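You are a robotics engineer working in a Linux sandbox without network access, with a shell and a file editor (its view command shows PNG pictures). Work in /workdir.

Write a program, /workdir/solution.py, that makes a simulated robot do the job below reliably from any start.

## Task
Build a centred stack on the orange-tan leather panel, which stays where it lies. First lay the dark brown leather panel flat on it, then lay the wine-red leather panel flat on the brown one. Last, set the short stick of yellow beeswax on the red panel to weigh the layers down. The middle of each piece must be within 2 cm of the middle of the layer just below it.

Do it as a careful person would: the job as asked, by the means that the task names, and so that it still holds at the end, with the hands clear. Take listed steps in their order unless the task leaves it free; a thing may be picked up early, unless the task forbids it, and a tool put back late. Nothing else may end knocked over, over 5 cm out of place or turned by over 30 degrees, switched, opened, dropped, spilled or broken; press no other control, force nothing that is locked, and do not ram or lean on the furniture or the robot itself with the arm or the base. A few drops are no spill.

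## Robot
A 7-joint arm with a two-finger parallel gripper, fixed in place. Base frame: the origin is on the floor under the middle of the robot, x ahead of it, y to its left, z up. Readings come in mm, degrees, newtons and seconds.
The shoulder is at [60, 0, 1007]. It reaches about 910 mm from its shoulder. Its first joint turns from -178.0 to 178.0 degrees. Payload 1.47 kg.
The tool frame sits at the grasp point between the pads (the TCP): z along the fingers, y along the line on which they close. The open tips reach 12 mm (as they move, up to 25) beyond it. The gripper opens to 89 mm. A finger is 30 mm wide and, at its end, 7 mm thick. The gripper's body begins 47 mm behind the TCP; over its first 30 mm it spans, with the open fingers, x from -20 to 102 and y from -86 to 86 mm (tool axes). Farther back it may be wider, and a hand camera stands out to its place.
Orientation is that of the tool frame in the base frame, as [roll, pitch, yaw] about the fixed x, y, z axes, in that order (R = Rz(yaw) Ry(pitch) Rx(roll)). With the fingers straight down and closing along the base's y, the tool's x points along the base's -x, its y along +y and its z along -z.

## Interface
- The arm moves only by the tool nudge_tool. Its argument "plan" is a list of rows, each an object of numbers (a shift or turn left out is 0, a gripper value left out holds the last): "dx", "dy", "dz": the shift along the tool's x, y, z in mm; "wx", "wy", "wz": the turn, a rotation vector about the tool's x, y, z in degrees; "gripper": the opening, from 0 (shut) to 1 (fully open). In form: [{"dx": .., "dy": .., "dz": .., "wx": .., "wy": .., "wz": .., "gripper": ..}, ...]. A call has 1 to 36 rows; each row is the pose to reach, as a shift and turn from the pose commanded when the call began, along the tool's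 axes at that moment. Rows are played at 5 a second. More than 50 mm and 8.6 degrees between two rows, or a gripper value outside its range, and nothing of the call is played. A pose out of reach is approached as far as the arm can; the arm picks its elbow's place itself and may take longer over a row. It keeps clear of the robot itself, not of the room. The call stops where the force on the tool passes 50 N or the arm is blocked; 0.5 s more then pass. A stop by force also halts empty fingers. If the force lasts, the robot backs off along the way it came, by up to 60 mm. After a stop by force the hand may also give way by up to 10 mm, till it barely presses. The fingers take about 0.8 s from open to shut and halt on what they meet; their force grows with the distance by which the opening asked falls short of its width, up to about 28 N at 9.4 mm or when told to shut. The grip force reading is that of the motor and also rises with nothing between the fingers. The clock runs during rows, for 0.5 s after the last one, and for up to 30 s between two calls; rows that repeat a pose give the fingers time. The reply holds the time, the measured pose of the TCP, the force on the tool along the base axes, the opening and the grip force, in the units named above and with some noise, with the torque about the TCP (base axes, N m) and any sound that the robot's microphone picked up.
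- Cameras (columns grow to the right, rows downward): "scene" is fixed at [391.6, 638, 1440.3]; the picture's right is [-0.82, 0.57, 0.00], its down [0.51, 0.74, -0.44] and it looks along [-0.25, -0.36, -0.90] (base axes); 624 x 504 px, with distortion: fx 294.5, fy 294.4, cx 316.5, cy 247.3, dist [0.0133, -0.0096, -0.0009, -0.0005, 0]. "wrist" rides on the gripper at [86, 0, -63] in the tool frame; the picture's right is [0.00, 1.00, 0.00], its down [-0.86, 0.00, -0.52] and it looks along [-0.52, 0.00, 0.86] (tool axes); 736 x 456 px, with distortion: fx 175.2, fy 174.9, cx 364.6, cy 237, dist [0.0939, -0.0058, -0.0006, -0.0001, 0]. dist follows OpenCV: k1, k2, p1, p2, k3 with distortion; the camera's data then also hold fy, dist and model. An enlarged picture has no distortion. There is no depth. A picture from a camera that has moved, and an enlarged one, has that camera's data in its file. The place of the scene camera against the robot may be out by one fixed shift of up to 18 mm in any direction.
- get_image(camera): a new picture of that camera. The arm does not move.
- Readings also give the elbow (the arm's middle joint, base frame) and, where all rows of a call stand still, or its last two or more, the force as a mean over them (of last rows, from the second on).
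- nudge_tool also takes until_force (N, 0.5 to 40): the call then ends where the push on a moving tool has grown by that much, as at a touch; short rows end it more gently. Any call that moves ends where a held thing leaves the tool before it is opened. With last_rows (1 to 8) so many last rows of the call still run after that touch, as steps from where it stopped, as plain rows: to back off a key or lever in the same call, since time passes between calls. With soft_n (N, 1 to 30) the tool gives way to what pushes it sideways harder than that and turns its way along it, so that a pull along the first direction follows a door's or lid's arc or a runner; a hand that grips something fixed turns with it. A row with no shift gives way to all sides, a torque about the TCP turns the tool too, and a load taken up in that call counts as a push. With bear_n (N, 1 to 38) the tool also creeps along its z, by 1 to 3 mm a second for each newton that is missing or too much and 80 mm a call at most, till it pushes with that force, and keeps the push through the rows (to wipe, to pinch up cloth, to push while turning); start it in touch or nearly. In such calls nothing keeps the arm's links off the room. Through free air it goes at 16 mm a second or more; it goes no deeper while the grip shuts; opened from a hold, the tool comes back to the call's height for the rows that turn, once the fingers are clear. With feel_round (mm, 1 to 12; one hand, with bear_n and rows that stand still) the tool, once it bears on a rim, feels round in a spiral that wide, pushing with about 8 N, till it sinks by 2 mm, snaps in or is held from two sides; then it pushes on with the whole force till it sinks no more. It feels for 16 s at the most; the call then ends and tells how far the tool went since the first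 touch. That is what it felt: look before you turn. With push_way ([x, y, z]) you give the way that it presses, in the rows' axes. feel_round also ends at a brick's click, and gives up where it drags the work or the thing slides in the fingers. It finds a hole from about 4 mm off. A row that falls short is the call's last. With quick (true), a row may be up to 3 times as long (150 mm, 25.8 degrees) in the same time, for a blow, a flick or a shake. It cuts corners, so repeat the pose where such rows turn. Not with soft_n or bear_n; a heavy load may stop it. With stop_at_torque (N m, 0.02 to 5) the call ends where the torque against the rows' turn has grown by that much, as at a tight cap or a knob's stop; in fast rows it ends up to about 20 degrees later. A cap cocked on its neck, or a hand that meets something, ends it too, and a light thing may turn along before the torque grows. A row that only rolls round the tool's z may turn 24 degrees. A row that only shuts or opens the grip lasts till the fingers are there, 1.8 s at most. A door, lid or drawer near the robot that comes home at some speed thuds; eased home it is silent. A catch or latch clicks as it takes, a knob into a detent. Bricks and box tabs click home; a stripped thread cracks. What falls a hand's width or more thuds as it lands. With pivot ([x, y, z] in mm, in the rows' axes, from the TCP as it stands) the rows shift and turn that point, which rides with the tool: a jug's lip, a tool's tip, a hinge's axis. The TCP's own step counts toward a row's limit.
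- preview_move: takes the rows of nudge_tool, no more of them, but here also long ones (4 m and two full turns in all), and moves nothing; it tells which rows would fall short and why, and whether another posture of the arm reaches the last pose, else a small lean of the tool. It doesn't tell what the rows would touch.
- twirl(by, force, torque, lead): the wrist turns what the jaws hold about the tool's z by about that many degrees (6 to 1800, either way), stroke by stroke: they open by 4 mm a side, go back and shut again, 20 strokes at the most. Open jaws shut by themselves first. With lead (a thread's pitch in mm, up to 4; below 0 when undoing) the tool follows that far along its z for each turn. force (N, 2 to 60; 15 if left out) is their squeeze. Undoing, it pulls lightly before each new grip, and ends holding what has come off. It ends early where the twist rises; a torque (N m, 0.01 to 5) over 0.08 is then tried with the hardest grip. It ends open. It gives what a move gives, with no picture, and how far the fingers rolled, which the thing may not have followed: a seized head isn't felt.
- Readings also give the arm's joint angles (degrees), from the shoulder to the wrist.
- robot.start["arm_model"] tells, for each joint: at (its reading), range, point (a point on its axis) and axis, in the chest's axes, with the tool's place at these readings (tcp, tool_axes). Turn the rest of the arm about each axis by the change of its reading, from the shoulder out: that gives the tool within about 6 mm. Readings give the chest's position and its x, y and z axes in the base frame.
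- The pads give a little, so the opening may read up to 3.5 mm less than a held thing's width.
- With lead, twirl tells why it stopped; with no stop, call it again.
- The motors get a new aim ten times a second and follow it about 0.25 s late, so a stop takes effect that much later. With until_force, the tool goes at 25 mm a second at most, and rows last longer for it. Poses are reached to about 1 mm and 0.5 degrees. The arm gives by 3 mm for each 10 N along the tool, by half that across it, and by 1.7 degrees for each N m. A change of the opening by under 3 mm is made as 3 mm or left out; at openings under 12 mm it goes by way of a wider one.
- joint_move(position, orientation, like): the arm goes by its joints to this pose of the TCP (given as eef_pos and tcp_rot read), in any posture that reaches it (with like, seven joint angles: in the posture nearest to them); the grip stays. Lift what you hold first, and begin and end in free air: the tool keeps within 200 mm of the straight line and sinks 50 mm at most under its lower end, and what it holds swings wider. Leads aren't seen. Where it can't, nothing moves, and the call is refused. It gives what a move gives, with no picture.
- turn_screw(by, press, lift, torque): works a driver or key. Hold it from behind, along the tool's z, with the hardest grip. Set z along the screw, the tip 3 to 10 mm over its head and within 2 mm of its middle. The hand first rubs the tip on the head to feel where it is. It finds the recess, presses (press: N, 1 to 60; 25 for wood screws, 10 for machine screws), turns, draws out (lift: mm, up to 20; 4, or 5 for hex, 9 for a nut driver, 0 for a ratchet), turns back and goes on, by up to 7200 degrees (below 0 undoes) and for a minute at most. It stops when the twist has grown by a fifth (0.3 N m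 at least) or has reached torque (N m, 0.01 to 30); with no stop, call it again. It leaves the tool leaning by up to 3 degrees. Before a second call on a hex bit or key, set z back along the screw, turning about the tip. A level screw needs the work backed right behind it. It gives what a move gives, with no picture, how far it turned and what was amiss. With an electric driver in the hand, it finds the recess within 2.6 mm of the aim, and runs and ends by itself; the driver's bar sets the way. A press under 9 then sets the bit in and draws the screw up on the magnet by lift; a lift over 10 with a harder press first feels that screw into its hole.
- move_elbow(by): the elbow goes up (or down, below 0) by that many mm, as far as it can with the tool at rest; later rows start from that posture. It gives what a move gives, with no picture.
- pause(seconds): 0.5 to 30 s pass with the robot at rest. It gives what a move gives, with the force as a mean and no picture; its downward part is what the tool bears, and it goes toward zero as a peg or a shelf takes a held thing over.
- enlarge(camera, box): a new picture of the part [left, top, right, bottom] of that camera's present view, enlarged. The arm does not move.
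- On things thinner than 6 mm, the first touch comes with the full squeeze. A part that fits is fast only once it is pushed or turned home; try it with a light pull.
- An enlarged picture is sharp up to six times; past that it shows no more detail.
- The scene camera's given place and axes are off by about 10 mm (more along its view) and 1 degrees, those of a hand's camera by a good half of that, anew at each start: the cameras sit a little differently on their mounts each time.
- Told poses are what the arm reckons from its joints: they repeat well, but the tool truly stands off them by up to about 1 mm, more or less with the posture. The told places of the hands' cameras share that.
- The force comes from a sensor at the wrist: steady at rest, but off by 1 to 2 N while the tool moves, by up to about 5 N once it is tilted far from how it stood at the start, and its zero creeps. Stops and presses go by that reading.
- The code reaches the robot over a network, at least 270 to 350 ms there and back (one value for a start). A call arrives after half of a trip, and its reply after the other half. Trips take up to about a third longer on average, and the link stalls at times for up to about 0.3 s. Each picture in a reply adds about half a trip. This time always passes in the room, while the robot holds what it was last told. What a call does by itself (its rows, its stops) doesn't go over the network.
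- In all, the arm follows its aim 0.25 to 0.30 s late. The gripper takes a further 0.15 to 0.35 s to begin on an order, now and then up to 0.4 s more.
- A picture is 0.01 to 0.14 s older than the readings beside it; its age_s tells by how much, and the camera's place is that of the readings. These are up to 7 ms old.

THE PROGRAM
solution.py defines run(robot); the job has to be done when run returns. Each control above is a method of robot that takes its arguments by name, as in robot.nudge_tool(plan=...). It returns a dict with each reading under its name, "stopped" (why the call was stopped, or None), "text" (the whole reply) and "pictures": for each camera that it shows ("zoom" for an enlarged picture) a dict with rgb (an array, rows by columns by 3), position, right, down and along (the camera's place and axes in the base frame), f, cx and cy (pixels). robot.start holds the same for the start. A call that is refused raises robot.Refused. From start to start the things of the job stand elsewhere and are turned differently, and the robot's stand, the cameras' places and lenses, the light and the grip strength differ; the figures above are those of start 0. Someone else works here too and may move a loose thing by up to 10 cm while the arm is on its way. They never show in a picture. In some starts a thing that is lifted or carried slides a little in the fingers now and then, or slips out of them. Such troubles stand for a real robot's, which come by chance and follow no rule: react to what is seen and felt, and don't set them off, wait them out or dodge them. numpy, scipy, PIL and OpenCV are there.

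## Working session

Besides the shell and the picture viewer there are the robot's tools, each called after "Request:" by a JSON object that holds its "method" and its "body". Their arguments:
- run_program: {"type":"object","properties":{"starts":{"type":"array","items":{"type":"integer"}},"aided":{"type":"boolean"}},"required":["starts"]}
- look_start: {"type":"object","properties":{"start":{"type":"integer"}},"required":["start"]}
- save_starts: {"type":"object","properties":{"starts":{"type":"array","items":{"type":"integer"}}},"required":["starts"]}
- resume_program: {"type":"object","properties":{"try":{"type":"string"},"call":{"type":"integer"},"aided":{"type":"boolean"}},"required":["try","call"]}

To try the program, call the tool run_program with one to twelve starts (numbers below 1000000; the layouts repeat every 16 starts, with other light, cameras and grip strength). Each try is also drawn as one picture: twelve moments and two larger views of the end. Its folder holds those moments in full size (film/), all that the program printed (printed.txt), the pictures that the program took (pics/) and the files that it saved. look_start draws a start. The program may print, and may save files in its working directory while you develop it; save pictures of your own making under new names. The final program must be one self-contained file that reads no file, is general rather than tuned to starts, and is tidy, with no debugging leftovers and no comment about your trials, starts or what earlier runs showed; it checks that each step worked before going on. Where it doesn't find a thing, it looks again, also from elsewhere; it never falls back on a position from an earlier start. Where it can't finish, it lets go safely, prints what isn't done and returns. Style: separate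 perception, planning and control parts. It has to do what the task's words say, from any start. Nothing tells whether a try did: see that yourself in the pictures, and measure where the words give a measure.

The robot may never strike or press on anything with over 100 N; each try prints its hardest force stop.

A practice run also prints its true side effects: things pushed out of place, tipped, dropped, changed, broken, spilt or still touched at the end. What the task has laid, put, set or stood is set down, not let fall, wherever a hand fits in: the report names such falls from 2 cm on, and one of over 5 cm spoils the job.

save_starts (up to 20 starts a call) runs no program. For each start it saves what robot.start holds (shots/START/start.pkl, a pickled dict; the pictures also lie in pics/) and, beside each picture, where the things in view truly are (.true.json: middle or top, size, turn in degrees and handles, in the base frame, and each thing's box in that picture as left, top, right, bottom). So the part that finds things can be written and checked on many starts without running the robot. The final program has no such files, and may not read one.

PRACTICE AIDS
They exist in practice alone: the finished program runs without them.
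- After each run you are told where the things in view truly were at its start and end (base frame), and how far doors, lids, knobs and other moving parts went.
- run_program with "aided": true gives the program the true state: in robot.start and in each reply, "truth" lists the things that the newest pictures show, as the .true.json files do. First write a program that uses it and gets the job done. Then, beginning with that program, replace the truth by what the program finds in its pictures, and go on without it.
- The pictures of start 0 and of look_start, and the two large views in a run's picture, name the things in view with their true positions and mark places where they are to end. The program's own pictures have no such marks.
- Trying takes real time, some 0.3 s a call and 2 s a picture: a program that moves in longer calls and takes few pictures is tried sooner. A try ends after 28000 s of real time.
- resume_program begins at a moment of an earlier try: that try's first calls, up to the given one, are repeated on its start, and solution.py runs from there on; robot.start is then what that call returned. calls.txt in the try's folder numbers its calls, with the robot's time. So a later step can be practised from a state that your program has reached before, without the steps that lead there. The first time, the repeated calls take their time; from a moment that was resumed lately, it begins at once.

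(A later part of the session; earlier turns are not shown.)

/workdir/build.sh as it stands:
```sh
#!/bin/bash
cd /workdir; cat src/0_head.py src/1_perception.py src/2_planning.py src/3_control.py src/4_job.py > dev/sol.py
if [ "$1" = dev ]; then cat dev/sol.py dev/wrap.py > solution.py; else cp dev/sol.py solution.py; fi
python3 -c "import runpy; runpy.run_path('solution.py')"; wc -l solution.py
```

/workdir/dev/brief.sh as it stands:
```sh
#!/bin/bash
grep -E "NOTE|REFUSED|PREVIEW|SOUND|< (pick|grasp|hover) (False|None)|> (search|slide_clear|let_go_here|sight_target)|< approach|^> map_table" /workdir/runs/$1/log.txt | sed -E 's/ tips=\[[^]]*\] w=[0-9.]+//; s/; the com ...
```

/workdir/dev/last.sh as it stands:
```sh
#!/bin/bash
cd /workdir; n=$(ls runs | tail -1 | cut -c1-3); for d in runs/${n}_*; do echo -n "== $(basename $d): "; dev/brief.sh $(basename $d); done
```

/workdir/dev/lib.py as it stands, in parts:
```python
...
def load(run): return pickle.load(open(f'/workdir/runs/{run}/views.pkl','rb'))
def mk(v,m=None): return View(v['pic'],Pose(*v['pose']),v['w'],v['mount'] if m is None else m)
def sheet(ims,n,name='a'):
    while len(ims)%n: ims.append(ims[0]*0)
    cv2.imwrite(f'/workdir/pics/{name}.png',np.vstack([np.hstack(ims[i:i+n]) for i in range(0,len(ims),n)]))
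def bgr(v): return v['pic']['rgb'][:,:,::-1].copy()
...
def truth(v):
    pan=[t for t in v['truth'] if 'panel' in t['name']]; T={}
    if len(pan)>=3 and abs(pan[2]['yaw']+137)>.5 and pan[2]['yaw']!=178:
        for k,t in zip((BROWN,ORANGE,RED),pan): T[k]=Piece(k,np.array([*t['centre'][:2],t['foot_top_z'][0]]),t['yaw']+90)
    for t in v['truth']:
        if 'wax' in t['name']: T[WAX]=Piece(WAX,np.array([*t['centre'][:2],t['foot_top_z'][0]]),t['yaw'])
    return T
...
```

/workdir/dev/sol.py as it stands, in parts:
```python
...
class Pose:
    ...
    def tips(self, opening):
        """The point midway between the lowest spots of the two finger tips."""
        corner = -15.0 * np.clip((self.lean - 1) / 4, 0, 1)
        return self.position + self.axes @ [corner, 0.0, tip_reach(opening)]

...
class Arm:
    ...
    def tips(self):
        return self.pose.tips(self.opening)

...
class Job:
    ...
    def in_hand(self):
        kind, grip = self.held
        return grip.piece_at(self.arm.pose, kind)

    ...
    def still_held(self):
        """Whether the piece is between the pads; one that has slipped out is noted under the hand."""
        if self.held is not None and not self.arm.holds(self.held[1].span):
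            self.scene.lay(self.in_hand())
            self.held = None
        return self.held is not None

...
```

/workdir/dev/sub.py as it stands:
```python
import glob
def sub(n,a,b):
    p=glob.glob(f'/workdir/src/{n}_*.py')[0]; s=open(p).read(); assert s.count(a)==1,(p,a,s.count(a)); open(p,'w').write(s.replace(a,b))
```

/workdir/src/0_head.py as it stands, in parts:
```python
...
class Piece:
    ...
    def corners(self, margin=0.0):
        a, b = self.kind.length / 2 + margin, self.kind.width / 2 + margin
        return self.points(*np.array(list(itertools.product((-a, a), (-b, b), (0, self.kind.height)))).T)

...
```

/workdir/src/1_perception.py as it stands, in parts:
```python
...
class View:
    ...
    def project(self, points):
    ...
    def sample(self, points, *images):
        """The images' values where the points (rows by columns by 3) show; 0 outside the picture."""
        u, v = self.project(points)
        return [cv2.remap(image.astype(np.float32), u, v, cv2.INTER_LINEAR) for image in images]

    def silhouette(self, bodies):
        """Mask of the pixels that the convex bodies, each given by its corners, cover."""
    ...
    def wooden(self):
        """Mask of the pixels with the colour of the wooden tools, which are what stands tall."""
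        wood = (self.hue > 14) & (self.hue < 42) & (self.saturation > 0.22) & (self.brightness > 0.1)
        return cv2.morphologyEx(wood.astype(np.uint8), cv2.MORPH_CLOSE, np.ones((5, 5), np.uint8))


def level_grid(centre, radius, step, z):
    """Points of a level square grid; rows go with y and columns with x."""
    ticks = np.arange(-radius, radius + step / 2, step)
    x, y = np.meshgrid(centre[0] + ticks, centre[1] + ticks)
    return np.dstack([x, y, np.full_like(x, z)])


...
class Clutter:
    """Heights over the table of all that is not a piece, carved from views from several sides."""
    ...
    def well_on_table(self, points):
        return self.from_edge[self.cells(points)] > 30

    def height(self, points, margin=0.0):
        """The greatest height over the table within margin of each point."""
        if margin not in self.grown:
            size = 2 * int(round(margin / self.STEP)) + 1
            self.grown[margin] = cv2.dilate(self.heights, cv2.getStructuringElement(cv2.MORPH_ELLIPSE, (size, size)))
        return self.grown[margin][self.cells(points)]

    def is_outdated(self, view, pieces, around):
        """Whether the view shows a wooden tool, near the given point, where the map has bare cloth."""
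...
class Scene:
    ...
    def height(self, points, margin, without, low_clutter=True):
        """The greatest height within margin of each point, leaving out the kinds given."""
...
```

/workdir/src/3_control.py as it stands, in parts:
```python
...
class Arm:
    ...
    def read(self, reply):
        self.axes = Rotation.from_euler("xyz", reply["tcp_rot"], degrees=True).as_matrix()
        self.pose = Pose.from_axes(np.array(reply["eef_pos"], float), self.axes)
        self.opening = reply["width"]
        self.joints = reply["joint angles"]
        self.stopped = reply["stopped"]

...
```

```bash
cd /workdir && dev/last.sh | sed 's/ False ;/;/g'; grep -E "^ *(< (inspect|grasp|approach)|NOTE)|^  look" runs/022_start117/log.txt | sed -E 's/ tips=\[[^]]*\] w=[0-9.]+//; s/q \[[^]]*\]//; s/\x27//g; s/, /,/g' | cut -c1-190 | sed -n '7,60p'
```

```text
== 022_start113: AG(t0 s66 a0.0 b0 o76 l0) t=55.8;AG(t0 s66 a0.0 b0 o76 l0 st0,4) t=83.8;AG(t0 s66 a0.0 b0 o76 l8) t=112.5;AG(t0 s66 a-30.0 b0 o74 l0) t=140.1;AG(t0 s40 a0.0 b0.0 o62 l8) t=169.3;> sight_target red;> sight_target red;SLIP;SLIP;AG(t0 s40 a0.0 b0.0 o62 l0) t=213.8;
== 022_start117: AG(t0 s66 a0.0 b0 o76 l0) t=57.8;AG(t0 s66 a0.0 b0 o76 l0 st4,0) t=86.8;AG(t180 s66 a0.0 b0 o76 l0) t=114.7;AG(t180 s66 a0.0 b0 o76 l0 st7,0) t=142.8;AG(t270 s60 a0.0 b0.0 o82 l0) t=171.1;AG(t180 s40 a0.0 b0.0 o62 l0) t=206.6;> sight_target red;> sight_target red;> sight_target red;AG(t180 s40 a0.0 b0.0 o62 l0) t=271.4;
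== 022_start119: AG(t0 s66 a0.0 b0 o76 l12) t=59.1;AG(t0 s66 a0.0 b0 o76 l12) t=87.2;AG(t0 s66 a40.0 b0 o76 l8) t=116.4;AG(t0 s66 a0.0 b0 o76 l12 st0,7) t=149.2;AG(t0 s40 a0.0 b0.0 o62 l8) t=188.3;AG(t270 s60 a0.0 b0.0 o82 l20) t=219.8;
== 022_start125: AG(t0 s66 a0.0 b0 o76 l0) t=61.8;< hover None t=80.3 G(t0 s66 a-0.3 b0.0 o76 l0);> sight_target ora;SLIP;AG(t0 s66 a20.0 b0 o76 l0) t=89.8;SLIP;AG(t0 s66 a0.0 b0 o76 l0) t=110.8;SLIP;AG(t0 s66 a0.0 b0 o76 l0) t=133.1;AG(t0 s66 a0.0 b0 o76 l0) t=161.1;AG(t0 s66 a30.0 b0 o76 l8 st7,0) t=193.4;AG(t0 s40 a0.0 b0.0 o62 l0) t=222.6;AG(t90 s60 a0.0 b0.0 o82 l8) t=259.7;
  look 7  (s,525,219,761,176) (s,464,364,761,80) (s,438,98,761,-175) (b,311,406,770,-78)
< approach G(t0 s66 a0.0 b0 o76 l0) t=57.8 ora(464.1,364.5,760.1,170) bro(525.1,219.0,760.1,86) red(438.2,97.8,760.1,95) bee(310.0,406.9,760.1,103) False 
  look 8  (s,525,219,761,176) (s,464,364,761,80) (s,438,98,761,-175) (b,311,406,770,-78)
  < grasp True t=69.2 
  look 10  (s,479,312,764,78,3) (s,464,364,761,80) (s,438,98,761,-175) (b,311,406,770,-78)
< inspect None t=83.2 ora(463.8,364.9,760.1,170) red(438.2,97.8,760.1,95) bee(310.0,406.9,760.1,103) bro(478.2,313.0,760.1,-12) False 
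  look 11  (s,479,312,764,78,3) (s,464,364,761,80) (s,438,98,761,-175) (b,311,406,770,-78)
< approach G(t0 s66 a0.0 b0 o76 l0 st4,0) t=86.8 ora(463.8,364.9,760.1,170) red(438.2,97.8,760.1,95) bee(310.0,406.9,760.1,103) bro(477.8,313.2,760.1,-12) False 
  look 12  (s,479,312,764,78,3) (s,464,364,761,80) (s,438,98,761,-175) (b,311,406,770,-78)
  < grasp True t=98.4 
  look 14  (s,464,364,764,80) (s,464,364,761,80) (s,438,98,761,-175) (b,311,406,770,-78)
< inspect None t=110.0 ora(463.8,364.9,760.1,170) red(438.2,97.8,760.1,95) bee(310.0,406.9,760.1,103) bro(464.0,364.6,763.1,-10) False 
  look 15  (s,464,364,764,80) (s,464,364,761,80) (s,438,98,761,-175) (b,311,406,770,-78)
< approach G(t180 s66 a0.0 b0 o76 l0) t=114.7 ora(463.8,364.9,760.1,170) red(438.3,98.6,760.1,95) bee(310.0,406.9,760.1,103) bro(464.0,364.6,763.1,-10) False 
  look 16  (s,464,364,764,80) (s,464,364,761,80) (s,438,98,761,-175) (b,311,406,770,-78)
  < grasp True t=126.0 
  look 18  (s,464,364,764,80) (s,464,364,761,80) (s,467,325,767,-113,7) (b,311,406,770,-78)
< inspect None t=138.8 ora(463.8,364.9,760.1,170) bee(310.0,406.9,760.1,103) bro(464.3,364.6,763.1,-10) red(466.1,326.8,760.1,-203) False 
  look 19  (s,464,364,764,80) (s,464,364,761,80) (s,467,325,767,-113,7) (b,311,406,770,-78)
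< approach G(t180 s66 a0.0 b0 o76 l0 st7,0) t=142.8 ora(463.8,364.9,760.1,170) bee(310.0,406.9,760.1,103) bro(464.3,364.6,763.1,-10) red(465.6,327.3,760.1,-203) False 
  look 20  (s,464,364,764,80) (s,464,364,761,80) (s,467,325,767,-113,7) (b,311,406,770,-78)
  < grasp True t=154.3 
  look 22  (s,464,363,764,79) (s,464,364,761,80) (s,467,364,767,-100) (b,311,406,770,-78)
< inspect None t=165.8 ora(463.8,364.9,760.1,170) bee(310.0,406.9,760.1,103) bro(464.3,364.6,763.1,-10) red(466.4,364.0,766.1,-190) False 
  look 23  (s,464,363,764,79) (s,464,364,761,80) (s,467,364,767,-100) (b,311,406,770,-78)
< approach G(t270 s60 a0.0 b0.0 o82 l0) t=171.1 ora(463.8,364.9,760.1,170) bee(310.3,406.2,760.1,103) bro(464.3,364.6,763.1,-10) red(466.4,364.0,766.1,-190) False 
  look 24  (s,464,363,764,79) (s,464,364,761,80) (s,467,364,767,-100) (b,311,406,770,-78)
  < grasp True t=181.4 
  look 26  (s,464,363,764,79) (s,464,364,761,80) (s,467,364,767,-100) (b,472,408,776,2,15)
< inspect None t=195.6 ora(463.8,364.9,760.1,170) bro(464.3,364.6,763.1,-10) red(466.1,364.3,766.1,-190) bee(471.9,406.1,760.1,-176) False 
  look 27  (s,464,363,764,79) (s,464,364,761,80) (s,467,364,767,-100) (b,472,408,776,2,15)
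  look 28  (s,464,363,764,79) (s,464,364,761,80) (s,467,364,767,-100) (b,472,408,776,2,15)
< approach G(t180 s40 a0.0 b0.0 o62 l0) t=206.6 ora(463.8,364.9,760.1,170) bro(464.3,364.6,763.1,-10) red(466.1,364.3,766.1,-190) bee(466.9,409.1,760.1,-178) False 
  look 29  (s,464,363,764,79) (s,464,364,761,80) (s,467,364,767,-100) (b,472,408,776,2,15)
  < grasp True t=217.2 
  look 37  (s,464,363,764,79) (s,464,364,761,80) (s,467,362,767,-99) (b,498,448,770,-9)
< inspect None t=267.6 ora(463.8,364.9,760.1,170) bro(464.3,364.6,763.1,-10) red(466.9,362.0,766.1,-189) bee(496.5,448.5,760.1,-189) False 
  look 38  (s,464,363,764,79) (s,464,364,761,80) (s,467,362,767,-99) (b,498,448,770,-9)
< approach G(t180 s40 a0.0 b0.0 o62 l0) t=271.4 ora(463.8,364.9,760.1,170) bro(464.3,364.6,763.1,-10) red(466.9,362.0,766.1,-189) bee(497.1,448.4,760.1,-189) False 
  look 39  (s,464,363,764,79) (s,464,364,761,80) (s,467,362,767,-99) (b,498,448,770,-9)
  < grasp True t=282.1 
  look 41  (s,464,363,764,79) (s,464,364,761,80) (s,467,362,767,-99) (b,468,362,779,-9)
< inspect None t=294.6 ora(463.8,364.9,760.1,170) bro(464.3,364.6,763.1,-10) red(467.1,362.6,766.1,-189) bee(466.9,362.6,769.1,-189) False 
```

```bash
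cd /workdir && F='s/q \[[^]]*\]//; s/\x27//g; s/, /,/g; s/(ora|bro|red)\([^)]*\) //g; s/\(s,[^)]*\) //g'; awk '/grasp True t=217/{p=1} p{print} /t=267.6/{exit}' runs/022_start117/log.txt | grep -E "look|< touch|< hover|< deliver|NOTE" | sed -E "$F" | cut -c1-150; echo; awk '/approach G.*t=169.3/{p=1} p{print}' runs/022_start113/log.txt | grep -E "look|< touch|< hover|< deliver|NOTE|< grasp|< insp" | sed -E "$F" | cut -c1-170; echo;  awk '/approach G.*t=61.8/{p=1} p{print} /t=89.8/{exit}' runs/022_start125/log.txt | grep -E "look|< touch|< hover|< deliver|NOTE|< grasp|< insp" | sed -E 's/q \[[^]]*\]//; s/\x27//g; s/, /,/g' | cut -c1-170
```

```text
    look 30  (b,472,363,796,-11,13)
  < hover P(466,364,804,-10,-0) t=221.2 tips=[466.4,364.5,790.4] w=43.2 G(t180 s40 a0.0 b0.0 o62 l0)
  < touch_down True t=225.9 tips=[466.8,365.2,777.6] w=42.8 
    look 31  (b,488,456,818,-11,12)
    look 32  (b,472,360,796,-10,12)
  < hover P(467,361,804,-9,0) t=234.2 tips=[467.3,361.3,790.3] w=42.8 G(t180 s40 a0.0 b0.0 o62 l0)
  < touch_down True t=238.9 tips=[467.0,361.0,776.7] w=42.8 
    look 33  (b,487,454,818,-10,11)
    look 34  (b,472,361,797,-9,11)
  < hover P(468,363,804,-9,0) t=247.2 tips=[467.6,362.8,791.4] w=42.8 G(t180 s40 a0.0 b0.0 o62 l0)
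  < touch_down True t=252.2 tips=[467.4,362.8,776.8] w=42.8 
    look 35  (b,487,455,817,-9,11)
< deliver False t=254.9 tips=[481.4,455.9,811.4] w=42.8 
    look 36  (b,497,444,787,-9,11)
  < hover P(492,446,795,-9,0) t=259.4 tips=[491.8,445.7,781.5] w=42.4 G(t180 s40 a0.0 b0.0 o62 l0)
  < touch_down True t=264.4 tips=[492.2,445.7,768.1] w=42.4 
< deliver True t=265.8 tips=[492.1,445.7,769.1] w=49.2 
  look 37  (b,498,448,770,-9)

  look 24  (b,30,528,770,-124)
  < grasp True t=180.9 tips=[30.4,526.9,763.5] w=40.0 
    look 25  (b,206,679,792,-45,26)
  < hover P(201,685,799,135,8) t=188.0 tips=[209.2,676.5,803.5] w=40.0 G(t0 s40 a0.0 b0.0 o62 l8)
  < touch_down True t=190.3 tips=[209.3,676.9,803.0] w=40.0 
    look 26  (b,140,611,794,-45,27)
    look 27  (b,206,679,792,-45,25)
  < hover P(200,685,799,135,8) t=198.6 tips=[208.2,676.9,802.2] w=40.0 G(t0 s40 a0.0 b0.0 o62 l8)
  < touch_down True t=201.0 tips=[208.4,676.4,801.6] w=40.0 
    look 28  (b,139,610,794,-46,25)
    NOTE nudge_tool stopped in row 5: the held thing left the tool; the commanded pose is now the measured one [64.8,53.2,20.1,63.9,-10.7,60.6,-54.0]
< deliver False t=206.8 tips=[207.9,677.0,804.1] w=29.3 
  NOTE nudge_tool stopped in row 1: the held thing left the tool; the commanded pose is now the measured one [64.8,52.2,20.4,63.0,-10.5,62.5,-54.0]
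  look 29  (b,200,668,775,-42,15)
< inspect None t=208.1 tips=[208.2,677.2,820.4] w=29.3 bee(205.1,661.8,760.0,137) False 
  look 30  (b,200,668,775,-42,15)
  look 31  (b,200,668,775,-42,15)
  < grasp True t=225.0 tips=[204.1,663.1,771.5] w=42.9 
    look 32  (b,241,698,794,-42,14)
  < hover P(245,694,804,138,0) t=229.3 tips=[245.4,693.5,790.4] w=42.9 G(t0 s40 a0.0 b0.0 o62 l0)
  < touch_down True t=234.0 tips=[245.3,692.9,779.5] w=42.9 
< deliver True t=235.6 tips=[245.4,692.9,780.3] w=48.4 
  look 33  (b,239,695,779,-43)
< inspect None t=237.5 tips=[241.4,678.0,884.8] w=48.4 bee(240.3,693.6,769.0,137) False 

  look 8  (s,435,440,761,176) (s,602,412,761,90) (s,430,300,761,-175) (b,335,470,770,-100)
    < touch_down True t=71.8 tips=[436.2,440.1,760.1] w=75.6 
  < grasp True t=74.1 tips=[436.0,440.0,760.1] w=66.1 
    look 9  (s,525,422,774,87) (s,602,412,761,90) (s,430,300,761,-175) (b,335,470,770,-100)
  < hover None t=80.3 tips=[525.1,422.1,772.0] w=66.1 G(t0 s66 a-0.3 b0.0 o76 l0)
      NOTE nudge_tool stopped in row 7: the held thing left the tool; the commanded pose is now the measured one [56.8,23.8,-18.7,114.8,10.7,42.7,34.9]
< deliver False t=83.9 tips=[469.3,331.2,787.6] w=54.7 
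  look 10  (s,469,337,764,87) (s,602,412,761,90) (s,430,300,761,-175) (b,335,470,770,-100)
< inspect None t=85.6 tips=[469.1,331.0,884.7] w=54.7 ora(602.5,411.7,759.6,-0) red(430.2,299.8,759.6,95) bee(335.6,469.7,759.6,81) bro(467.8,336.9,759.6,-3) False 
  look 11  (s,469,337,764,87) (s,602,412,761,90) (s,430,300,761,-175) (b,335,470,770,-100)
```

```bash
cd /workdir && python3 - <<'EOF'
import sys
sys.path.insert(0,'dev')
from sub import sub
sub(2, 'sag = 8.0 if kind.flat else 18.0 ', 'sag = 12.0 if kind.flat else 25.0 ')
sub(4, '''                if self.still_held() and (below is None or -2.5 < self.in_hand().base[2] - goal.base[2] < 25):
''', '''                on_goal = below is None or -2.5 < arm.tips[2] - goal.base[2] < 44
                if self.still_held() and on_goal:
''')
EOF
./build.sh; cat dev/sol.py dev/force.py dev/wrap.py > solution.py; python3 -c "import runpy; runpy.run_path('solution.py')"
```

```text
1424 solution.py
```

Request:
{"method": "run_program", "body": {"starts": [114,116,120,121,127], "aided": true}}

```text
start 114: the program ran to its end; ended at 241 s after 126 calls; force stops 0; side effects: none; picture: runs/023_start114/film.png
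truly, at the start (base frame, mm): stiff leather panel middle [186.0, 500.0, 761.0], turned -139.0 degrees; stiff leather panel middle [158.0, 747.0, 761.0], turned 117.0 degrees; stiff leather panel middle [432.0, 510.0, 761.0], turned -130.0 degrees; beeswax block middle [39.0, 556.0, 770.0], turned -118.0 degrees; felt dauber middle [124.0, 421.0, 787.0], turned -135.0 degrees; nail brush middle [216.0, 329.0, 777.0], turned -45.0 degrees; stiff leather panel middle [322.0, 506.0, 761.0], turned -137.0 degrees; empty bobbin middle [353.0, 354.0, 766.0], turned -55.0 degrees
truly, at the end (base frame, mm): stiff leather panel middle [160.0, 746.0, 764.0], turned 116.0 degrees; stiff leather panel middle [159.0, 749.0, 767.0], turned -63.0 degrees; beeswax block middle [165.0, 751.0, 779.0], turned -122.0 degrees; zip tape middle [260.0, 813.0, 762.0], turned to 0.0 degrees (shut 0.0, open 100.0); zip pull middle [270.0, 803.0, 765.0], turned to -0.0 degrees (shut 0.0, open 165.0); zip slider middle [262.0, 811.0, 762.0], slid to 0.0 (shut 0.0, open 312.0); zip tape middle [300.0, 768.0, 761.0], turned to 0.0 degrees (shut 0.0, open 100.0); zip tape middle [266.0, 852.0, 764.0], turned to -0.2 degrees (shut 0.0, open 100.0); zip tape middle [313.0, 803.0, 763.0], turned to 0.4 degrees (shut 0.0, open 100.0); zip pull middle [268.0, 883.0, 765.0], turned to -0.0 degrees (shut 0.0, open 165.0); zip slider middle [275.0, 875.0, 762.0], slid to 0.0 (shut 0.0, open 364.0); zip tape middle [286.0, 866.0, 763.0], turned to -0.0 degrees (shut 0.0, open 100.0); zip tape middle [326.0, 820.0, 762.0], turned to 0.0 degrees (shut 0.0, open 100.0); zip tape middle [337.0, 721.0, 762.0], turned to -0.0 degrees (shut 0.0, open 100.0); zip tape middle [293.0, 883.0, 761.0], turned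 to -0.0 degrees (shut 0.0, open 100.0); zip slider middle [279.0, 898.0, 762.0], slid to 0.0 (shut 0.0, open 403.0)
truly, parts that move: zip tape turns from 0 (shut) to 100 (open) degrees: -0 at the start, -0 to -0 on the way, -0 at the end; zip tape turns from 0 (shut) to 100 (open) degrees: 0 at the start, 0 to 0 on the way, 0 at the end; zip pull turns from 0 (shut) to 165 (open) degrees: -0 at the start, -0 to -0 on the way, -0 at the end; zip slider slides from 0 (shut) to 312 (open) mm: -0 at the start, -0 to -0 on the way, 0 at the end; zip tape turns from 0 (shut) to 100 (open) degrees: 0 at the start, 0 to 0 on the way, 0 at the end; zip tape turns from 0 (shut) to 100 (open) degrees: -0 at the start, -0 to -0 on the way, -0 at the end; zip pull turns from 0 (shut) to 165 (open) degrees: -0 at the start, -0 to -0 on the way, -0 at the end; zip tape turns from 0 (shut) to 100 (open) degrees: -0.1 at the start, -0.1 to -0.1 on the way, -0.1 at the end
brown panel askew 98 7 10
red panel askew 85 3 10
beeswax askew 6 32 -17
The brown panel lies 1 mm off the middle of the orange panel.
The red panel lies 3 mm off the middle of the brown panel.
The beeswax lies 5 mm off the middle of the red panel.

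start 116: the program ran to its end; ended at 251 s after 130 calls; force stops 0; side effects: none; picture: runs/023_start116/film.png
truly, at the start (base frame, mm): stiff leather panel middle [207.0, 770.0, 761.0], turned -139.0 degrees; stiff leather panel middle [307.0, 669.0, 761.0], turned 75.0 degrees; stiff leather panel middle [254.0, 530.0, 761.0], turned -130.0 degrees; beeswax block middle [105.0, 587.0, 770.0], turned -177.0 degrees; empty bobbin middle [433.0, 344.0, 766.0], turned -55.0 degrees; empty bobbin middle [469.0, 380.0, 766.0], turned -95.0 degrees; nail brush middle [296.0, 320.0, 777.0], turned -45.0 degrees; job card middle [526.0, 297.0, 761.0], turned -131.0 degrees; empty bobbin middle [504.0, 415.0, 766.0], turned -135.0 degrees; ink pad middle [515.0, 143.0, 768.0], turned -135.0 degrees; stiff leather panel middle [402.0, 496.0, 761.0], turned -137.0 degrees; rubber stamp middle [646.0, 245.0, 799.0], turned -55.0 degrees; felt dauber middle [204.0, 412.0, 787.0], turned -135.0 degrees; zip tape middle [562.0, 534.0, 763.0], turned to -0.0 degrees (shut 0.0, open 100.0); zip tape middle [520.0, 584.0, 762.0], turned to -0.0 degrees (shut 0.0, open 100.0); zip tape middle [572.0, 573.0, 762.0], turned to 0.0 degrees (shut 0.0, open 100.0)
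truly, at the end (base frame, mm): stiff leather panel middle [309.0, 668.0, 764.0], turned 75.0 degrees; stiff leather panel middle [307.0, 669.0, 761.0], turned 75.0 degrees; stiff leather panel middle [309.0, 674.0, 767.0], turned -106.0 degrees; beeswax block middle [309.0, 674.0, 779.0], turned -176.0 degrees; zip tape middle [408.0, 721.0, 762.0], turned to -0.0 degrees (shut 0.0, open 100.0); zip tape middle [371.0, 768.0, 761.0], turned to 0.0 degrees (shut 0.0, open 100.0); two-way coil zip middle [443.0, 674.0, 764.0], turned -135.0 degrees; zip pull middle [341.0, 803.0, 765.0], turned to -0.0 degrees (shut 0.0, open 165.0); zip slider middle [333.0, 811.0, 762.0], slid to -0.0 (shut 0.0, open 312.0); fine metal zip middle [428.0, 758.0, 764.0], turned -135.0 degrees; zip tape middle [330.0, 813.0, 762.0], turned to 0.0 degrees (shut 0.0, open 100.0); zip tape middle [384.0, 803.0, 763.0], turned to -0.0 degrees (shut 0.0, open 100.0); zip pull middle [466.0, 709.0, 768.0], turned to -0.0 degrees (shut 0.0, open 165.0); zip tape middle [464.0, 708.0, 765.0], turned to -0.1 degrees (shut 0.0, open 100.0); zip tape middle [438.0, 774.0, 762.0], turned to -0.0 degrees (shut 0.0, open 100.0); zip tape middle [482.0, 628.0, 762.0], turned to 0.0 degrees (shut 0.0, open 100.0)
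truly, parts that move: zip tape turns from 0 (shut) to 100 (open) degrees: -0 at the start, -0 to -0 on the way, -0 at the end; zip tape turns from 0 (shut) to 100 (open) degrees: -0 at the start, -0 to -0 on the way, -0 at the end; zip tape turns from 0 (shut) to 100 (open) degrees: 0 at the start, 0 to 0 on the way, 0 at the end; zip pull turns from 0 (shut) to 165 (open) degrees: -0 at the start, -0 to -0 on the way, -0 at the end; zip slider slides from 0 (shut) to 312 (open) mm: -0 at the start, -0 to -0 on the way, -0 at the end; zip tape turns from 0 (shut) to 100 (open) degrees: 0 at the start, 0 to 0 on the way, 0 at the end; zip tape turns from 0 (shut) to 100 (open) degrees: 0 at the start, 0 to 0 on the way, 0 at the end; zip tape turns from 0 (shut) to 100 (open) degrees: -0 at the start, -0 to -0 on the way, -0 at the end
brown panel askew 82 5 1
red panel askew 10 56 7
beeswax askew 16 36 29
The brown panel lies 2 mm off the middle of the orange panel.
The red panel lies 6 mm off the middle of the brown panel.
The beeswax lies 2 mm off the middle of the red panel.

start 120: the program ran to its end; ended at 243 s after 123 calls; force stops 0; side effects: none; picture: runs/023_start120/film.png
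truly, at the start (base frame, mm): stiff leather panel middle [201.0, 632.0, 761.0], turned -139.0 degrees; stiff leather panel middle [77.0, 565.0, 761.0], turned -96.0 degrees; stiff leather panel middle [427.0, 450.0, 761.0], turned -130.0 degrees; beeswax block middle [168.0, 413.0, 770.0], turned 3.0 degrees; empty bobbin middle [413.0, 294.0, 766.0], turned -95.0 degrees; empty bobbin middle [378.0, 259.0, 766.0], turned -55.0 degrees; empty bobbin middle [448.0, 330.0, 766.0], turned -135.0 degrees; job card middle [471.0, 211.0, 761.0], turned -131.0 degrees; rubber stamp middle [590.0, 160.0, 799.0], turned -55.0 degrees; nail brush middle [240.0, 234.0, 777.0], turned -45.0 degrees; stiff leather panel middle [346.0, 411.0, 761.0], turned -137.0 degrees; ink pad middle [459.0, 58.0, 768.0], turned -135.0 degrees; zip tape middle [526.0, 428.0, 763.0], turned to -0.0 degrees (shut 0.0, open 100.0); lower zip slider middle [528.0, 428.0, 762.0], slid to -0.0 (shut 0.0, open 344.0); zip tape middle [485.0, 478.0, 762.0], turned to -0.0 degrees (shut 0.0, open 100.0); zip tape middle [537.0, 467.0, 762.0], turned to 0.0 degrees (shut 0.0, open 100.0)
truly, at the end (base frame, mm): stiff leather panel middle [76.0, 571.0, 764.0], turned 80.0 degrees; stiff leather panel middle [77.0, 565.0, 761.0], turned -96.0 degrees; stiff leather panel middle [72.0, 574.0, 767.0], turned -90.0 degrees; beeswax block middle [79.0, 572.0, 779.0], turned 0.0 degrees; felt dauber middle [148.0, 326.0, 787.0], turned -135.0 degrees; zip tape middle [295.0, 707.0, 762.0], turned to 0.0 degrees (shut 0.0, open 100.0); zip tape middle [336.0, 662.0, 761.0], turned to 0.0 degrees (shut 0.0, open 100.0); zip tape middle [301.0, 746.0, 764.0], turned to 0.0 degrees (shut 0.0, open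 100.0); zip tape middle [349.0, 697.0, 763.0], turned to -0.1 degrees (shut 0.0, open 100.0); zip tape middle [373.0, 615.0, 762.0], turned to -0.0 degrees (shut 0.0, open 100.0); zip tape middle [322.0, 760.0, 763.0], turned to -0.0 degrees (shut 0.0, open 100.0); stiff leather panel middle [346.0, 411.0, 761.0], turned -137.0 degrees; zip tape middle [361.0, 714.0, 762.0], turned to 0.0 degrees (shut 0.0, open 100.0); zip pull middle [305.0, 803.0, 765.0], turned to -0.0 degrees (shut 0.0, open 165.0); zip tape middle [328.0, 777.0, 761.0], turned to -0.0 degrees (shut 0.0, open 100.0); fine metal zip middle [393.0, 652.0, 764.0], turned -135.0 degrees
truly, parts that move: zip tape turns from 0 (shut) to 100 (open) degrees: -0 at the start, -0 to -0 on the way, -0 at the end; lower zip slider slides from 0 (shut) to 344 (open) mm: -0 at the start, -0 to -0 on the way, 0 at the end; zip tape turns from 0 (shut) to 100 (open) degrees: -0 at the start, -0 to 0.2 on the way, 0.2 at the end; zip tape turns from 0 (shut) to 100 (open) degrees: 0 at the start, 0 to 0 on the way, 0 at the end; zip tape turns from 0 (shut) to 100 (open) degrees: -0 at the start, -0 to -0 on the way, -0 at the end; zip tape turns from 0 (shut) to 100 (open) degrees: 0 at the start, 0 to 0 on the way, 0 at the end; zip pull turns from 0 (shut) to 165 (open) degrees: -0 at the start, -0 to -0 on the way, -0 at the end; zip slider slides from 0 (shut) to 312 (open) mm: -0 at the start, -0 to -0 on the way, 0 at the end
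brown panel askew 106 12 14
red panel askew 8 30 -5
beeswax askew 19 42 -2
The brown panel lies 8 mm off the middle of the orange panel.
The red panel lies 4 mm off the middle of the brown panel.
The beeswax lies 4 mm off the middle of the red panel.

start 121: the program ran to its end; ended at 247 s after 128 calls; force stops 0; side effects: none; picture: runs/023_start121/film.png
truly, at the start (base frame, mm): stiff leather panel middle [-16.0, 610.0, 761.0], turned -139.0 degrees; stiff leather panel middle [425.0, 576.0, 761.0], turned -133.0 degrees; stiff leather panel middle [230.0, 675.0, 761.0], turned -130.0 degrees; beeswax block middle [118.0, 753.0, 770.0], turned 169.0 degrees; nail brush middle [231.0, 384.0, 777.0], turned -45.0 degrees; ink pad middle [450.0, 207.0, 768.0], turned -135.0 degrees; empty bobbin middle [369.0, 409.0, 766.0], turned -55.0 degrees; job card middle [462.0, 361.0, 761.0], turned -131.0 degrees; empty bobbin middle [404.0, 444.0, 766.0], turned -95.0 degrees; empty bobbin middle [440.0, 479.0, 766.0], turned -135.0 degrees; rubber stamp middle [581.0, 310.0, 799.0], turned -55.0 degrees; felt dauber middle [139.0, 476.0, 787.0], turned -135.0 degrees; stiff leather panel middle [337.0, 561.0, 761.0], turned -137.0 degrees; zip tape middle [526.0, 570.0, 763.0], turned to -0.0 degrees (shut 0.0, open 100.0); zip tape middle [485.0, 619.0, 762.0], turned to -0.0 degrees (shut 0.0, open 100.0)
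truly, at the end (base frame, mm): stiff leather panel middle [423.0, 577.0, 767.0], turned -132.0 degrees; beeswax block middle [424.0, 577.0, 779.0], turned 138.0 degrees; zip tape middle [485.0, 619.0, 762.0], turned to -0.0 degrees (shut 0.0, open 100.0); zip tape middle [447.0, 664.0, 762.0], turned to 0.0 degrees (shut 0.0, open 100.0); zip tape middle [526.0, 570.0, 763.0], turned to -0.0 degrees (shut 0.0, open 100.0); gold-toothed zip middle [491.0, 658.0, 762.0], turned -135.0 degrees; stiff leather panel middle [337.0, 561.0, 761.0], turned -137.0 degrees; lower zip slider middle [528.0, 569.0, 762.0], slid to -0.0 (shut 0.0, open 344.0); empty bobbin middle [440.0, 479.0, 766.0], turned -135.0 degrees; lower zip pull middle [533.0, 563.0, 765.0], turned to -0.0 degrees (shut 0.0, open 165.0); zip tape middle [537.0, 608.0, 762.0], turned to 0.0 degrees (shut 0.0, open 100.0); zip tape middle [452.0, 701.0, 761.0], turned to 0.0 degrees (shut 0.0, open 100.0); zip slider middle [446.0, 704.0, 762.0], slid to 0.0 (shut 0.0, open 103.0); zip pull middle [441.0, 710.0, 765.0], turned to -0.0 degrees (shut 0.0, open 165.0); two-way coil zip middle [408.0, 709.0, 764.0], turned -135.0 degrees; zip tape middle [525.0, 670.0, 762.0], turned to 0.0 degrees (shut 0.0, open 100.0)
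truly, parts that move: zip tape turns from 0 (shut) to 100 (open) degrees: -0 at the start, -0 to -0 on the way, -0 at the end; zip tape turns from 0 (shut) to 100 (open) degrees: -0 at the start, -0 to -0 on the way, -0 at the end; zip tape turns from 0 (shut) to 100 (open) degrees: 0 at the start, 0 to 0 on the way, 0 at the end; zip tape turns from 0 (shut) to 100 (open) degrees: -0 at the start, -0 to -0 on the way, -0 at the end; zip pull turns from 0 (shut) to 165 (open) degrees: -0 at the start, -0 to -0 on the way, -0 at the end; zip slider slides from 0 (shut) to 312 (open) mm: -0 at the start, -0 to -0 on the way, -0 at the end; zip tape turns from 0 (shut) to 100 (open) degrees: 0 at the start, 0 to 0 on the way, 0 at the end; zip tape turns from 0 (shut) to 100 (open) degrees: -0 at the start, -0 to -0 on the way, -0 at the end
brown panel askew 2 40 -15
red panel askew 39 31 -2
beeswax askew 26 42 -4
The brown panel lies 2 mm off the middle of the orange panel.
The red panel lies 0 mm off the middle of the brown panel.
The beeswax lies 2 mm off the middle of the red panel.

start 127: the program ran to its end; ended at 253 s after 132 calls; force stops 0; side effects: none; picture: runs/023_start127/film.png
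truly, at the start (base frame, mm): stiff leather panel middle [165.0, 664.0, 761.0], turned -139.0 degrees; stiff leather panel middle [206.0, 735.0, 761.0], turned -142.0 degrees; stiff leather panel middle [184.0, 379.0, 761.0], turned -130.0 degrees; beeswax block middle [3.0, 518.0, 770.0], turned 15.0 degrees; nail brush middle [241.0, 425.0, 777.0], turned -45.0 degrees; felt dauber middle [149.0, 517.0, 787.0], turned -135.0 degrees; empty bobbin middle [379.0, 450.0, 766.0], turned -55.0 degrees; empty bobbin middle [414.0, 485.0, 766.0], turned -95.0 degrees; stiff leather panel middle [347.0, 602.0, 761.0], turned -137.0 degrees; empty bobbin middle [450.0, 520.0, 766.0], turned -135.0 degrees; job card middle [471.0, 402.0, 761.0], turned -131.0 degrees; zip tape middle [447.0, 593.0, 762.0], turned to 0.0 degrees (shut 0.0, open 100.0); two-way coil zip middle [408.0, 638.0, 764.0], turned -135.0 degrees; zip tape middle [485.0, 548.0, 762.0], turned to -0.0 degrees (shut 0.0, open 100.0); zip tape middle [373.0, 686.0, 762.0], turned to -0.0 degrees (shut 0.0, open 100.0); zip slider middle [446.0, 634.0, 762.0], slid to 0.0 (shut 0.0, open 103.0)
truly, at the end (base frame, mm): stiff leather panel middle [205.0, 735.0, 764.0], turned -141.0 degrees; stiff leather panel middle [204.0, 739.0, 767.0], turned -140.0 degrees; beeswax block middle [198.0, 741.0, 779.0], turned 109.0 degrees; zip tape middle [295.0, 778.0, 762.0], turned to 0.0 degrees (shut 0.0, open 100.0); zip slider middle [298.0, 776.0, 762.0], slid to -0.0 (shut 0.0, open 312.0); zip pull middle [306.0, 768.0, 765.0], turned to -0.0 degrees (shut 0.0, open 165.0); zip tape middle [302.0, 817.0, 764.0], turned to 0.0 degrees (shut 0.0, open 100.0); zip tape middle [336.0, 733.0, 761.0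], turned to 0.0 degrees (shut 0.0, open 100.0); zip pull middle [304.0, 848.0, 765.0], turned to -0.0 degrees (shut 0.0, open 165.0); zip slider middle [311.0, 839.0, 762.0], slid to -0.0 (shut 0.0, open 364.0); zip tape middle [322.0, 831.0, 763.0], turned to -0.0 degrees (shut 0.0, open 100.0); zip tape middle [349.0, 767.0, 763.0], turned to -0.0 degrees (shut 0.0, open 100.0); zip pull middle [305.0, 873.0, 765.0], turned to -0.0 degrees (shut 0.0, open 165.0); zip slider middle [315.0, 862.0, 762.0], slid to 0.0 (shut 0.0, open 403.0); zip tape middle [362.0, 785.0, 762.0], turned to 0.0 degrees (shut 0.0, open 100.0); zip tape middle [328.0, 847.0, 761.0], turned to -0.0 degrees (shut 0.0, open 100.0)
truly, parts that move: zip tape turns from 0 (shut) to 100 (open) degrees: 0 at the start, 0 to 0 on the way, 0 at the end; zip tape turns from 0 (shut) to 100 (open) degrees: -0 at the start, -0 to -0 on the way, -0 at the end; zip tape turns from 0 (shut) to 100 (open) degrees: -0 at the start, -0 to -0 on the way, -0 at the end; zip slider slides from 0 (shut) to 103 (open) mm: 0 at the start, 0 to 0 on the way, 0 at the end; zip pull turns from 0 (shut) to 165 (open) degrees: -0 at the start, -0 to -0 on the way, -0 at the end; zip tape turns from 0 (shut) to 100 (open) degrees: 0 at the start, 0 to 0 on the way, 0 at the end; zip slider slides from 0 (shut) to 312 (open) mm: -0 at the start, -0 to -0 on the way, -0 at the end; zip tape turns from 0 (shut) to 100 (open) degrees: 0 at the start, 0 to 0 on the way, 0 at the end
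brown panel askew 104 17 7
red panel askew 85 24 0
beeswax askew 9 36 1
The brown panel lies 1 mm off the middle of the orange panel.
The red panel lies 3 mm off the middle of the brown panel.
The beeswax lies 6 mm off the middle of the red panel.
```

```bash
cd /workdir && dev/last.sh | sed 's/ False ;/;/g'; grep -E "^ *(< (inspect|grasp|approach)|NOTE)|^ *look" runs/023_start120/log.txt | sed -E 's/ tips=\[[^]]*\] w=[0-9.]+//; s/q \[[^]]*\]//; s/\x27//g; s/, /,/g' | cut -c1-170 | sed -n '12,36p'
```

```text
== 023_start114: AG(t0 s66 a0.0 b0 o76 l24) t=57.1;AG(t0 s66 a0.0 b0 o76 l24) t=88.9;AG(t180 s66 a0.0 b0 o74 l24) t=120.9;AG(t180 s66 a-10.0 b0 o76 l24 st7,0) t=155.3;AG(t0 s40 a0.0 b0.0 o62 l16) t=185.0;AG(t0 s40 a0.0 b0.0 o62 l16) t=215.4;
== 023_start116: AG(t0 s66 a-10.0 b0 o76 l28) t=58.1 True ;SLIP;> map_table [view,view,view,view];AG(t0 s66 a-10.0 b0 o76 l28) t=99.5 True ;> map_table [view,view,view,view];AG(t0 s66 a0.0 b0 o76 l0) t=157.9;SLIP;AG(t0 s66 a0.0 b0 o76 l0) t=176.8;SLIP;AG(t90 s60 a0.0 b0.0 o82 l8) t=200.1;SLIP;AG(t0 s40 a0.0 b0.0 o62 l0) t=224.8;
== 023_start120: AG(t0 s66 a0.0 b0 o76 l0) t=64.3;AG(t0 s66 a0.0 b0 o76 l0) t=95.4;SLIP;AG(t180 s66 a0.0 b0 o74 l0) t=120.3;AG(t0 s66 a0.0 b0 o76 l0 st0,4) t=156.4;AG(t90 s60 a0.0 b0.0 o82 l0) t=182.9;AG(t0 s40 a0.0 b0.0 o62 l0) t=217.3;
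== 023_start121: AG(t0 s66 a20.0 b0 o76 l8) t=58.1;AG(t0 s66 a-40.0 b0 o74 l0 st0,4) t=90.8;SLIP;AG(t0 s66 a-40.0 b0 o76 l0 st0,4) t=112.6;AG(t0 s66 a0.0 b0 o76 l0) t=142.1;SLIP;AG(t0 s66 a0.0 b0 o76 l0) t=164.2;AG(t270 s60 a0.0 b0.0 o76 l16) t=196.5;SLIP;AG(t270 s60 a0.0 b0.0 o82 l12) t=218.6;
== 023_start127: REFUSED joint_move it found no way there; nothing moved;AG(t0 s66 a-40.0 b0 o76 l32) t=57.8;AG(t0 s66 a-40.0 b0 o76 l20) t=89.8;AG(t0 s66 a0.0 b0 o76 l20) t=120.3;AG(t0 s66 a0.0 b0 o76 l20) t=155.6;AG(t0 s40 a0.0 b0.0 o62 l16) t=187.5;< hover None t=203.4 G(t0 s40 a0.0 b0.0 o62 l16);> sight_target red;AG(t0 s40 a0.0 b0.0 o62 l16) t=227.5;
    look 9  (s,184,567,774,98) (s,77,565,761,-96) (s,427,450,761,-130) (b,168,413,770,3)
  look 10  (s,184,567,763,99,2) (s,77,565,761,-96) (s,427,450,761,-130) (b,168,413,770,3)
< inspect None t=91.1 ora(74.7,565.9,760.5,174) red(427.8,450.4,760.5,140) bee(168.1,412.8,760.5,3) bro(182.6,568.0,760.5,9) False 
  look 11  (s,184,567,763,99,2) (s,77,565,761,-96) (s,427,450,761,-130) (b,168,413,770,3)
< approach G(t0 s66 a0.0 b0 o76 l0) t=95.4 ora(74.7,565.9,760.5,174) red(427.8,450.4,760.5,140) bee(168.1,412.8,760.5,3) bro(182.0,567.9,760.5,9) False 
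  look 12  (s,184,567,763,99,2) (s,77,565,761,-96) (s,427,450,761,-130) (b,168,413,770,3)
  < grasp True t=107.3 
    NOTE nudge_tool stopped in row 8: the held thing left the tool; the commanded pose is now the measured one [87.3,28.6,1.4,104.7,-0.8,46.5,94.6]
  look 13  (s,77,574,764,80) (s,77,565,761,-96) (s,427,450,761,-130) (b,168,413,770,3)
< inspect None t=112.1 ora(74.7,565.9,760.5,174) red(427.8,450.4,760.5,140) bee(168.1,412.8,760.5,3) bro(75.6,575.1,763.5,-10) False 
  look 14  (s,77,574,764,80) (s,77,565,761,-96) (s,427,450,761,-130) (b,168,413,770,3)
< approach G(t180 s66 a0.0 b0 o74 l0) t=120.3 ora(74.7,565.9,760.5,174) red(426.8,451.3,760.5,140) bee(168.1,412.8,760.5,3) bro(75.6,575.1,763.5,-10) False 
  look 15  (s,77,574,764,80) (s,77,565,761,-96) (s,427,450,761,-130) (b,168,413,770,3)
  < grasp True t=132.7 
    look 16  (s,77,574,764,80) (s,77,565,761,-96) (s,80,543,777,-106) (b,168,413,770,3)
  look 17  (s,77,574,764,80) (s,77,565,761,-96) (s,79,543,767,-106) (b,168,413,770,3)
< inspect None t=147.6 ora(74.7,565.9,760.5,174) bee(168.1,412.8,760.5,3) bro(75.4,574.4,763.5,-10) red(77.5,544.9,763.5,-196) False 
  look 18  (s,77,574,764,80) (s,77,565,761,-96) (s,79,543,767,-106) (b,168,413,770,3)
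< approach G(t0 s66 a0.0 b0 o76 l0 st0,4) t=156.4 ora(74.7,565.9,760.5,174) bee(168.1,412.8,760.5,3) bro(75.4,574.4,763.5,-10) red(82.1,543.4,763.5,-196) False 
  look 19  (s,77,574,764,80) (s,77,565,761,-96) (s,79,543,767,-106) (b,168,413,770,3)
  < grasp True t=165.9 
    look 20  (s,76,571,764,80) (s,77,565,761,-96) (s,72,574,780,-90,3) (b,168,413,770,3)
  look 21  (s,76,571,764,80) (s,77,565,761,-96) (s,72,574,767,-90) (b,168,413,770,3)
< inspect None t=178.0 ora(74.7,565.9,760.5,174) bee(168.1,412.8,760.5,3) bro(75.4,574.4,763.5,-10) red(72.0,574.8,766.5,-180) False 
  look 22  (s,76,571,764,80) (s,77,565,761,-96) (s,72,574,767,-90) (b,168,413,770,3)
```

```bash
cd /workdir && cat dev/lib.py; grep -nE "^ *(< (inspect|approach|survey|map_table))|^ *look|NOTE" runs/023_start116/log.txt | sed -E 's/ w=[0-9.]+//; s/q \[[^]]*\]//; s/\x27//g; s/, /,/g' | cut -c1-200 | sed -n '7,32p'
```

```text
import pickle,sys,time,glob,re
exec(open('/workdir/src/0_head.py').read()+open('/workdir/src/1_perception.py').read()+open('/workdir/src/2_planning.py').read())
def load(run): return pickle.load(open(f'/workdir/runs/{run}/views.pkl','rb'))
def mk(v,m=None): return View(v['pic'],Pose(*v['pose']),v['w'],v['mount'] if m is None else m)
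def sheet(ims,n,name='a'):
    while len(ims)%n: ims.append(ims[0]*0)
    cv2.imwrite(f'/workdir/pics/{name}.png',np.vstack([np.hstack(ims[i:i+n]) for i in range(0,len(ims),n)]))
def bgr(v): return v['pic']['rgb'][:,:,::-1].copy()
def hmap(h): return cv2.applyColorMap(np.clip(np.sqrt(h/70)*255,0,255).astype('u1'),cv2.COLORMAP_JET)[::-1]
def truth(v):
    pan=[t for t in v['truth'] if 'panel' in t['name']]; T={}
    if len(pan)>=3 and abs(pan[2]['yaw']+137)>.5 and pan[2]['yaw']!=178:
        for k,t in zip((BROWN,ORANGE,RED),pan): T[k]=Piece(k,np.array([*t['centre'][:2],t['foot_top_z'][0]]),t['yaw']+90)
    for t in v['truth']:
        if 'wax' in t['name']: T[WAX]=Piece(WAX,np.array([*t['centre'][:2],t['foot_top_z'][0]]),t['yaw'])
    return T
def err(p,t): 
    d=p.base-t.base; return '%5.1f %5.1f %5.1f'%(d@heading(t.yaw),d@heading(t.yaw+90),wrap(p.yaw-t.yaw,180))
def sub(p,a,b):
    p='/workdir/src/'+p; s=open(p).read(); assert s.count(a)==1,(p,a,s.count(a)); open(p,'w').write(s.replace(a,b))
9:  < map_table None t=19.4 tips=[239.2,647.6,939.7] 
11:    look 6  (s,207,770,761,-139) (s,307,669,761,75) (s,254,530,761,-130) (b,105,587,770,-177)
16:  < map_table None t=43.8 tips=[196.0,674.5,885.0] 
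17:< survey None t=43.8 tips=[196.0,674.5,885.0] ora(307.0,669.0,759.5,165) bro(206.6,770.3,759.5,131) red(255.1,530.1,759.5,140) bee(104.0,586.4,759.5,3) False 
19:  look 7  (s,207,770,761,-139) (s,307,669,761,75) (s,254,530,761,-130) (b,105,587,770,-177)
20:< approach G(t0 s66 a-10.0 b0 o76 l28) t=58.1 tips=[212.6,762.9,824.4] ora(307.0,669.0,759.5,165) bro(207.7,770.2,759.5,131) red(255.1,530.1,759.5,140) bee(104.0,586.4,759.5,3) True 
22:  look 8  (s,207,770,761,-139) (s,307,669,761,75) (s,254,530,761,-130) (b,105,587,770,-177)
30:    NOTE nudge_tool stopped in row 6: the held thing left the tool; the commanded pose is now the measured one [63.3,66.0,22.7,41.9,4.8,61.3,-66.2]
34:  look 9  (s,307,669,761,75) (s,254,530,761,-130) (b,105,587,770,-177)
35:< inspect None t=74.7 tips=[216.8,747.6,884.4] ora(307.0,669.0,759.5,165) red(255.1,530.1,759.5,140) bee(104.0,586.4,759.5,3) bro(210.8,765.0,759.5,133) True 
36:look 10  (s,307,669,761,75) (s,254,530,761,-130) (b,105,587,770,-177)
37:look 11  (s,307,669,761,75) (s,254,530,761,-130) (b,105,587,770,-177)
38:look 12  (s,307,669,761,75) (s,254,530,761,-130) (b,105,587,770,-177)
39:look 13  (s,307,669,761,75) (s,254,530,761,-130) (b,105,587,770,-177)
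40:look 14  (s,307,669,761,75) (s,254,530,761,-130) (b,105,587,770,-177)
41:look 15  (s,307,669,761,75) (s,254,530,761,-130) (b,105,587,770,-177)
43:< map_table None t=92.6 tips=[240.4,647.3,929.5] 
45:  look 16  (s,307,669,761,75) (s,254,530,761,-130) (b,105,587,770,-177)
46:< approach G(t0 s66 a-10.0 b0 o76 l28) t=99.5 tips=[217.2,757.9,824.8] ora(307.0,669.0,759.5,165) red(255.1,530.1,759.5,140) bee(104.0,586.4,759.5,3) bro(211.0,764.8,759.5,133) True 
48:  look 17  (s,307,669,761,75) (s,254,530,761,-130) (b,105,587,770,-177)
58:    look 18  (s,309,669,775,75,2) (s,307,669,761,75) (s,254,530,761,-130) (b,105,587,770,-177)
64:  look 19  (s,309,668,764,75) (s,307,669,761,75) (s,254,530,761,-130) (b,105,587,770,-177)
65:< inspect None t=131.6 tips=[295.0,667.5,884.4] ora(307.0,669.0,759.5,165) red(255.1,530.1,759.5,140) bee(104.0,586.4,759.5,3) bro(308.9,668.3,762.5,-15) True 
66:look 20  (s,309,668,764,75) (s,307,669,761,75) (s,254,530,761,-130) (b,105,587,770,-177)
67:look 21  (s,309,668,764,75) (s,307,669,761,75) (s,254,530,761,-130) (b,105,587,770,-177)
68:look 22  (s,309,668,764,75) (s,307,669,761,75) (s,254,530,761,-130) (b,105,587,770,-177)
```

```bash
cd /workdir && cat > dev/t6.py <<'EOF'
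exec(open('/workdir/dev/lib.py').read())
ims=[]
for run,i in [a.split(':') for a in sys.argv[1:]]:
    V,h=load(run); v=V[int(i)]; T=truth(V[0]); views=[mk(x,v['mount']) for x in V[:6]]
    b=np.array([p.base for p in T.values()]); c=(b.min(0)+b.max(0))/2
    C=Clutter(views,T.values(),c,760.); view=mk(v); T=truth(v) if len(truth(v))==4 else T
    around=np.array([*view.hand.tips(v['w'])[:2],760.])
    known = view.silhouette(C.tools + [p.corners(6.0) for p in T.values()])
    fresh = view.wooden() * (view.brightness > 0.4) * view.open_sight
    fresh = fresh * (1 - cv2.dilate(known, np.ones((15, 15), np.uint8)))
    grid = level_grid(around, 200.0, 2, 760.)
    found = ((view.sample(grid, fresh)[0] > 0.5) & C.well_on_table(grid) & (C.height(grid) == 0)).astype(np.uint8)
    core=cv2.erode(found, np.ones((8, 8), np.uint8))>0
    im=bgr(v); im2=im.copy(); im2[fresh>0]=(255,0,255)
    print(run,i,core.sum(),C.is_outdated(view,list(T.values()),around), grid[core].mean(0) if core.any() else '')
    if core.any():
        u,w=view.project(grid[core])
        for x,y in zip(u,w): cv2.circle(im2,(int(x),int(y)),1,(0,255,0),-1)
        print(np.median(view.hue[w.astype(int),u.astype(int)]),np.median(view.saturation[w.astype(int),u.astype(int)]),np.median(view.brightness[w.astype(int),u.astype(int)]))
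    ims+=[im,im2]
sheet(ims,2)
EOF
grep -lE "^< (approach|inspect).* True" runs/01[5-9]*/log.txt runs/02*/log.txt; grep -B3 -m1 -E "^< (approach|inspect).* True" runs/016_start25/log.txt | cut -c1-100; python3 dev/t6.py 023_start116:7
```

```text
runs/015_start14/log.txt
runs/016_start25/log.txt
runs/023_start116/log.txt
< deliver True t=78.2 tips=[439.1, 563.2, 765.6] w=74.8 
> inspect bro
  look 10 q [75, 54, -36, 55, 20, 79, 91] ('s', 424, 578, 764, 47) ('s', 425, 576, 761, -133) ('s', 
< inspect None t=80.3 tips=[439.1, 563.7, 885.4] w=75.2 ora(425.0,576.5,759.7,137) red(229.8,675.2,7
023_start116 7 15 True [380.80593695 905.48712035 760.        ]
36.301712 0.25145137 0.69474256
```

```bash
cd /workdir && python3 dev/t6.py 023_start116:7 016_start25:10
```

```text
023_start116 7 15 True [380.80593695 905.48712035 760.        ]
36.301712 0.25145137 0.69474256
016_start25 10 0 False 
```

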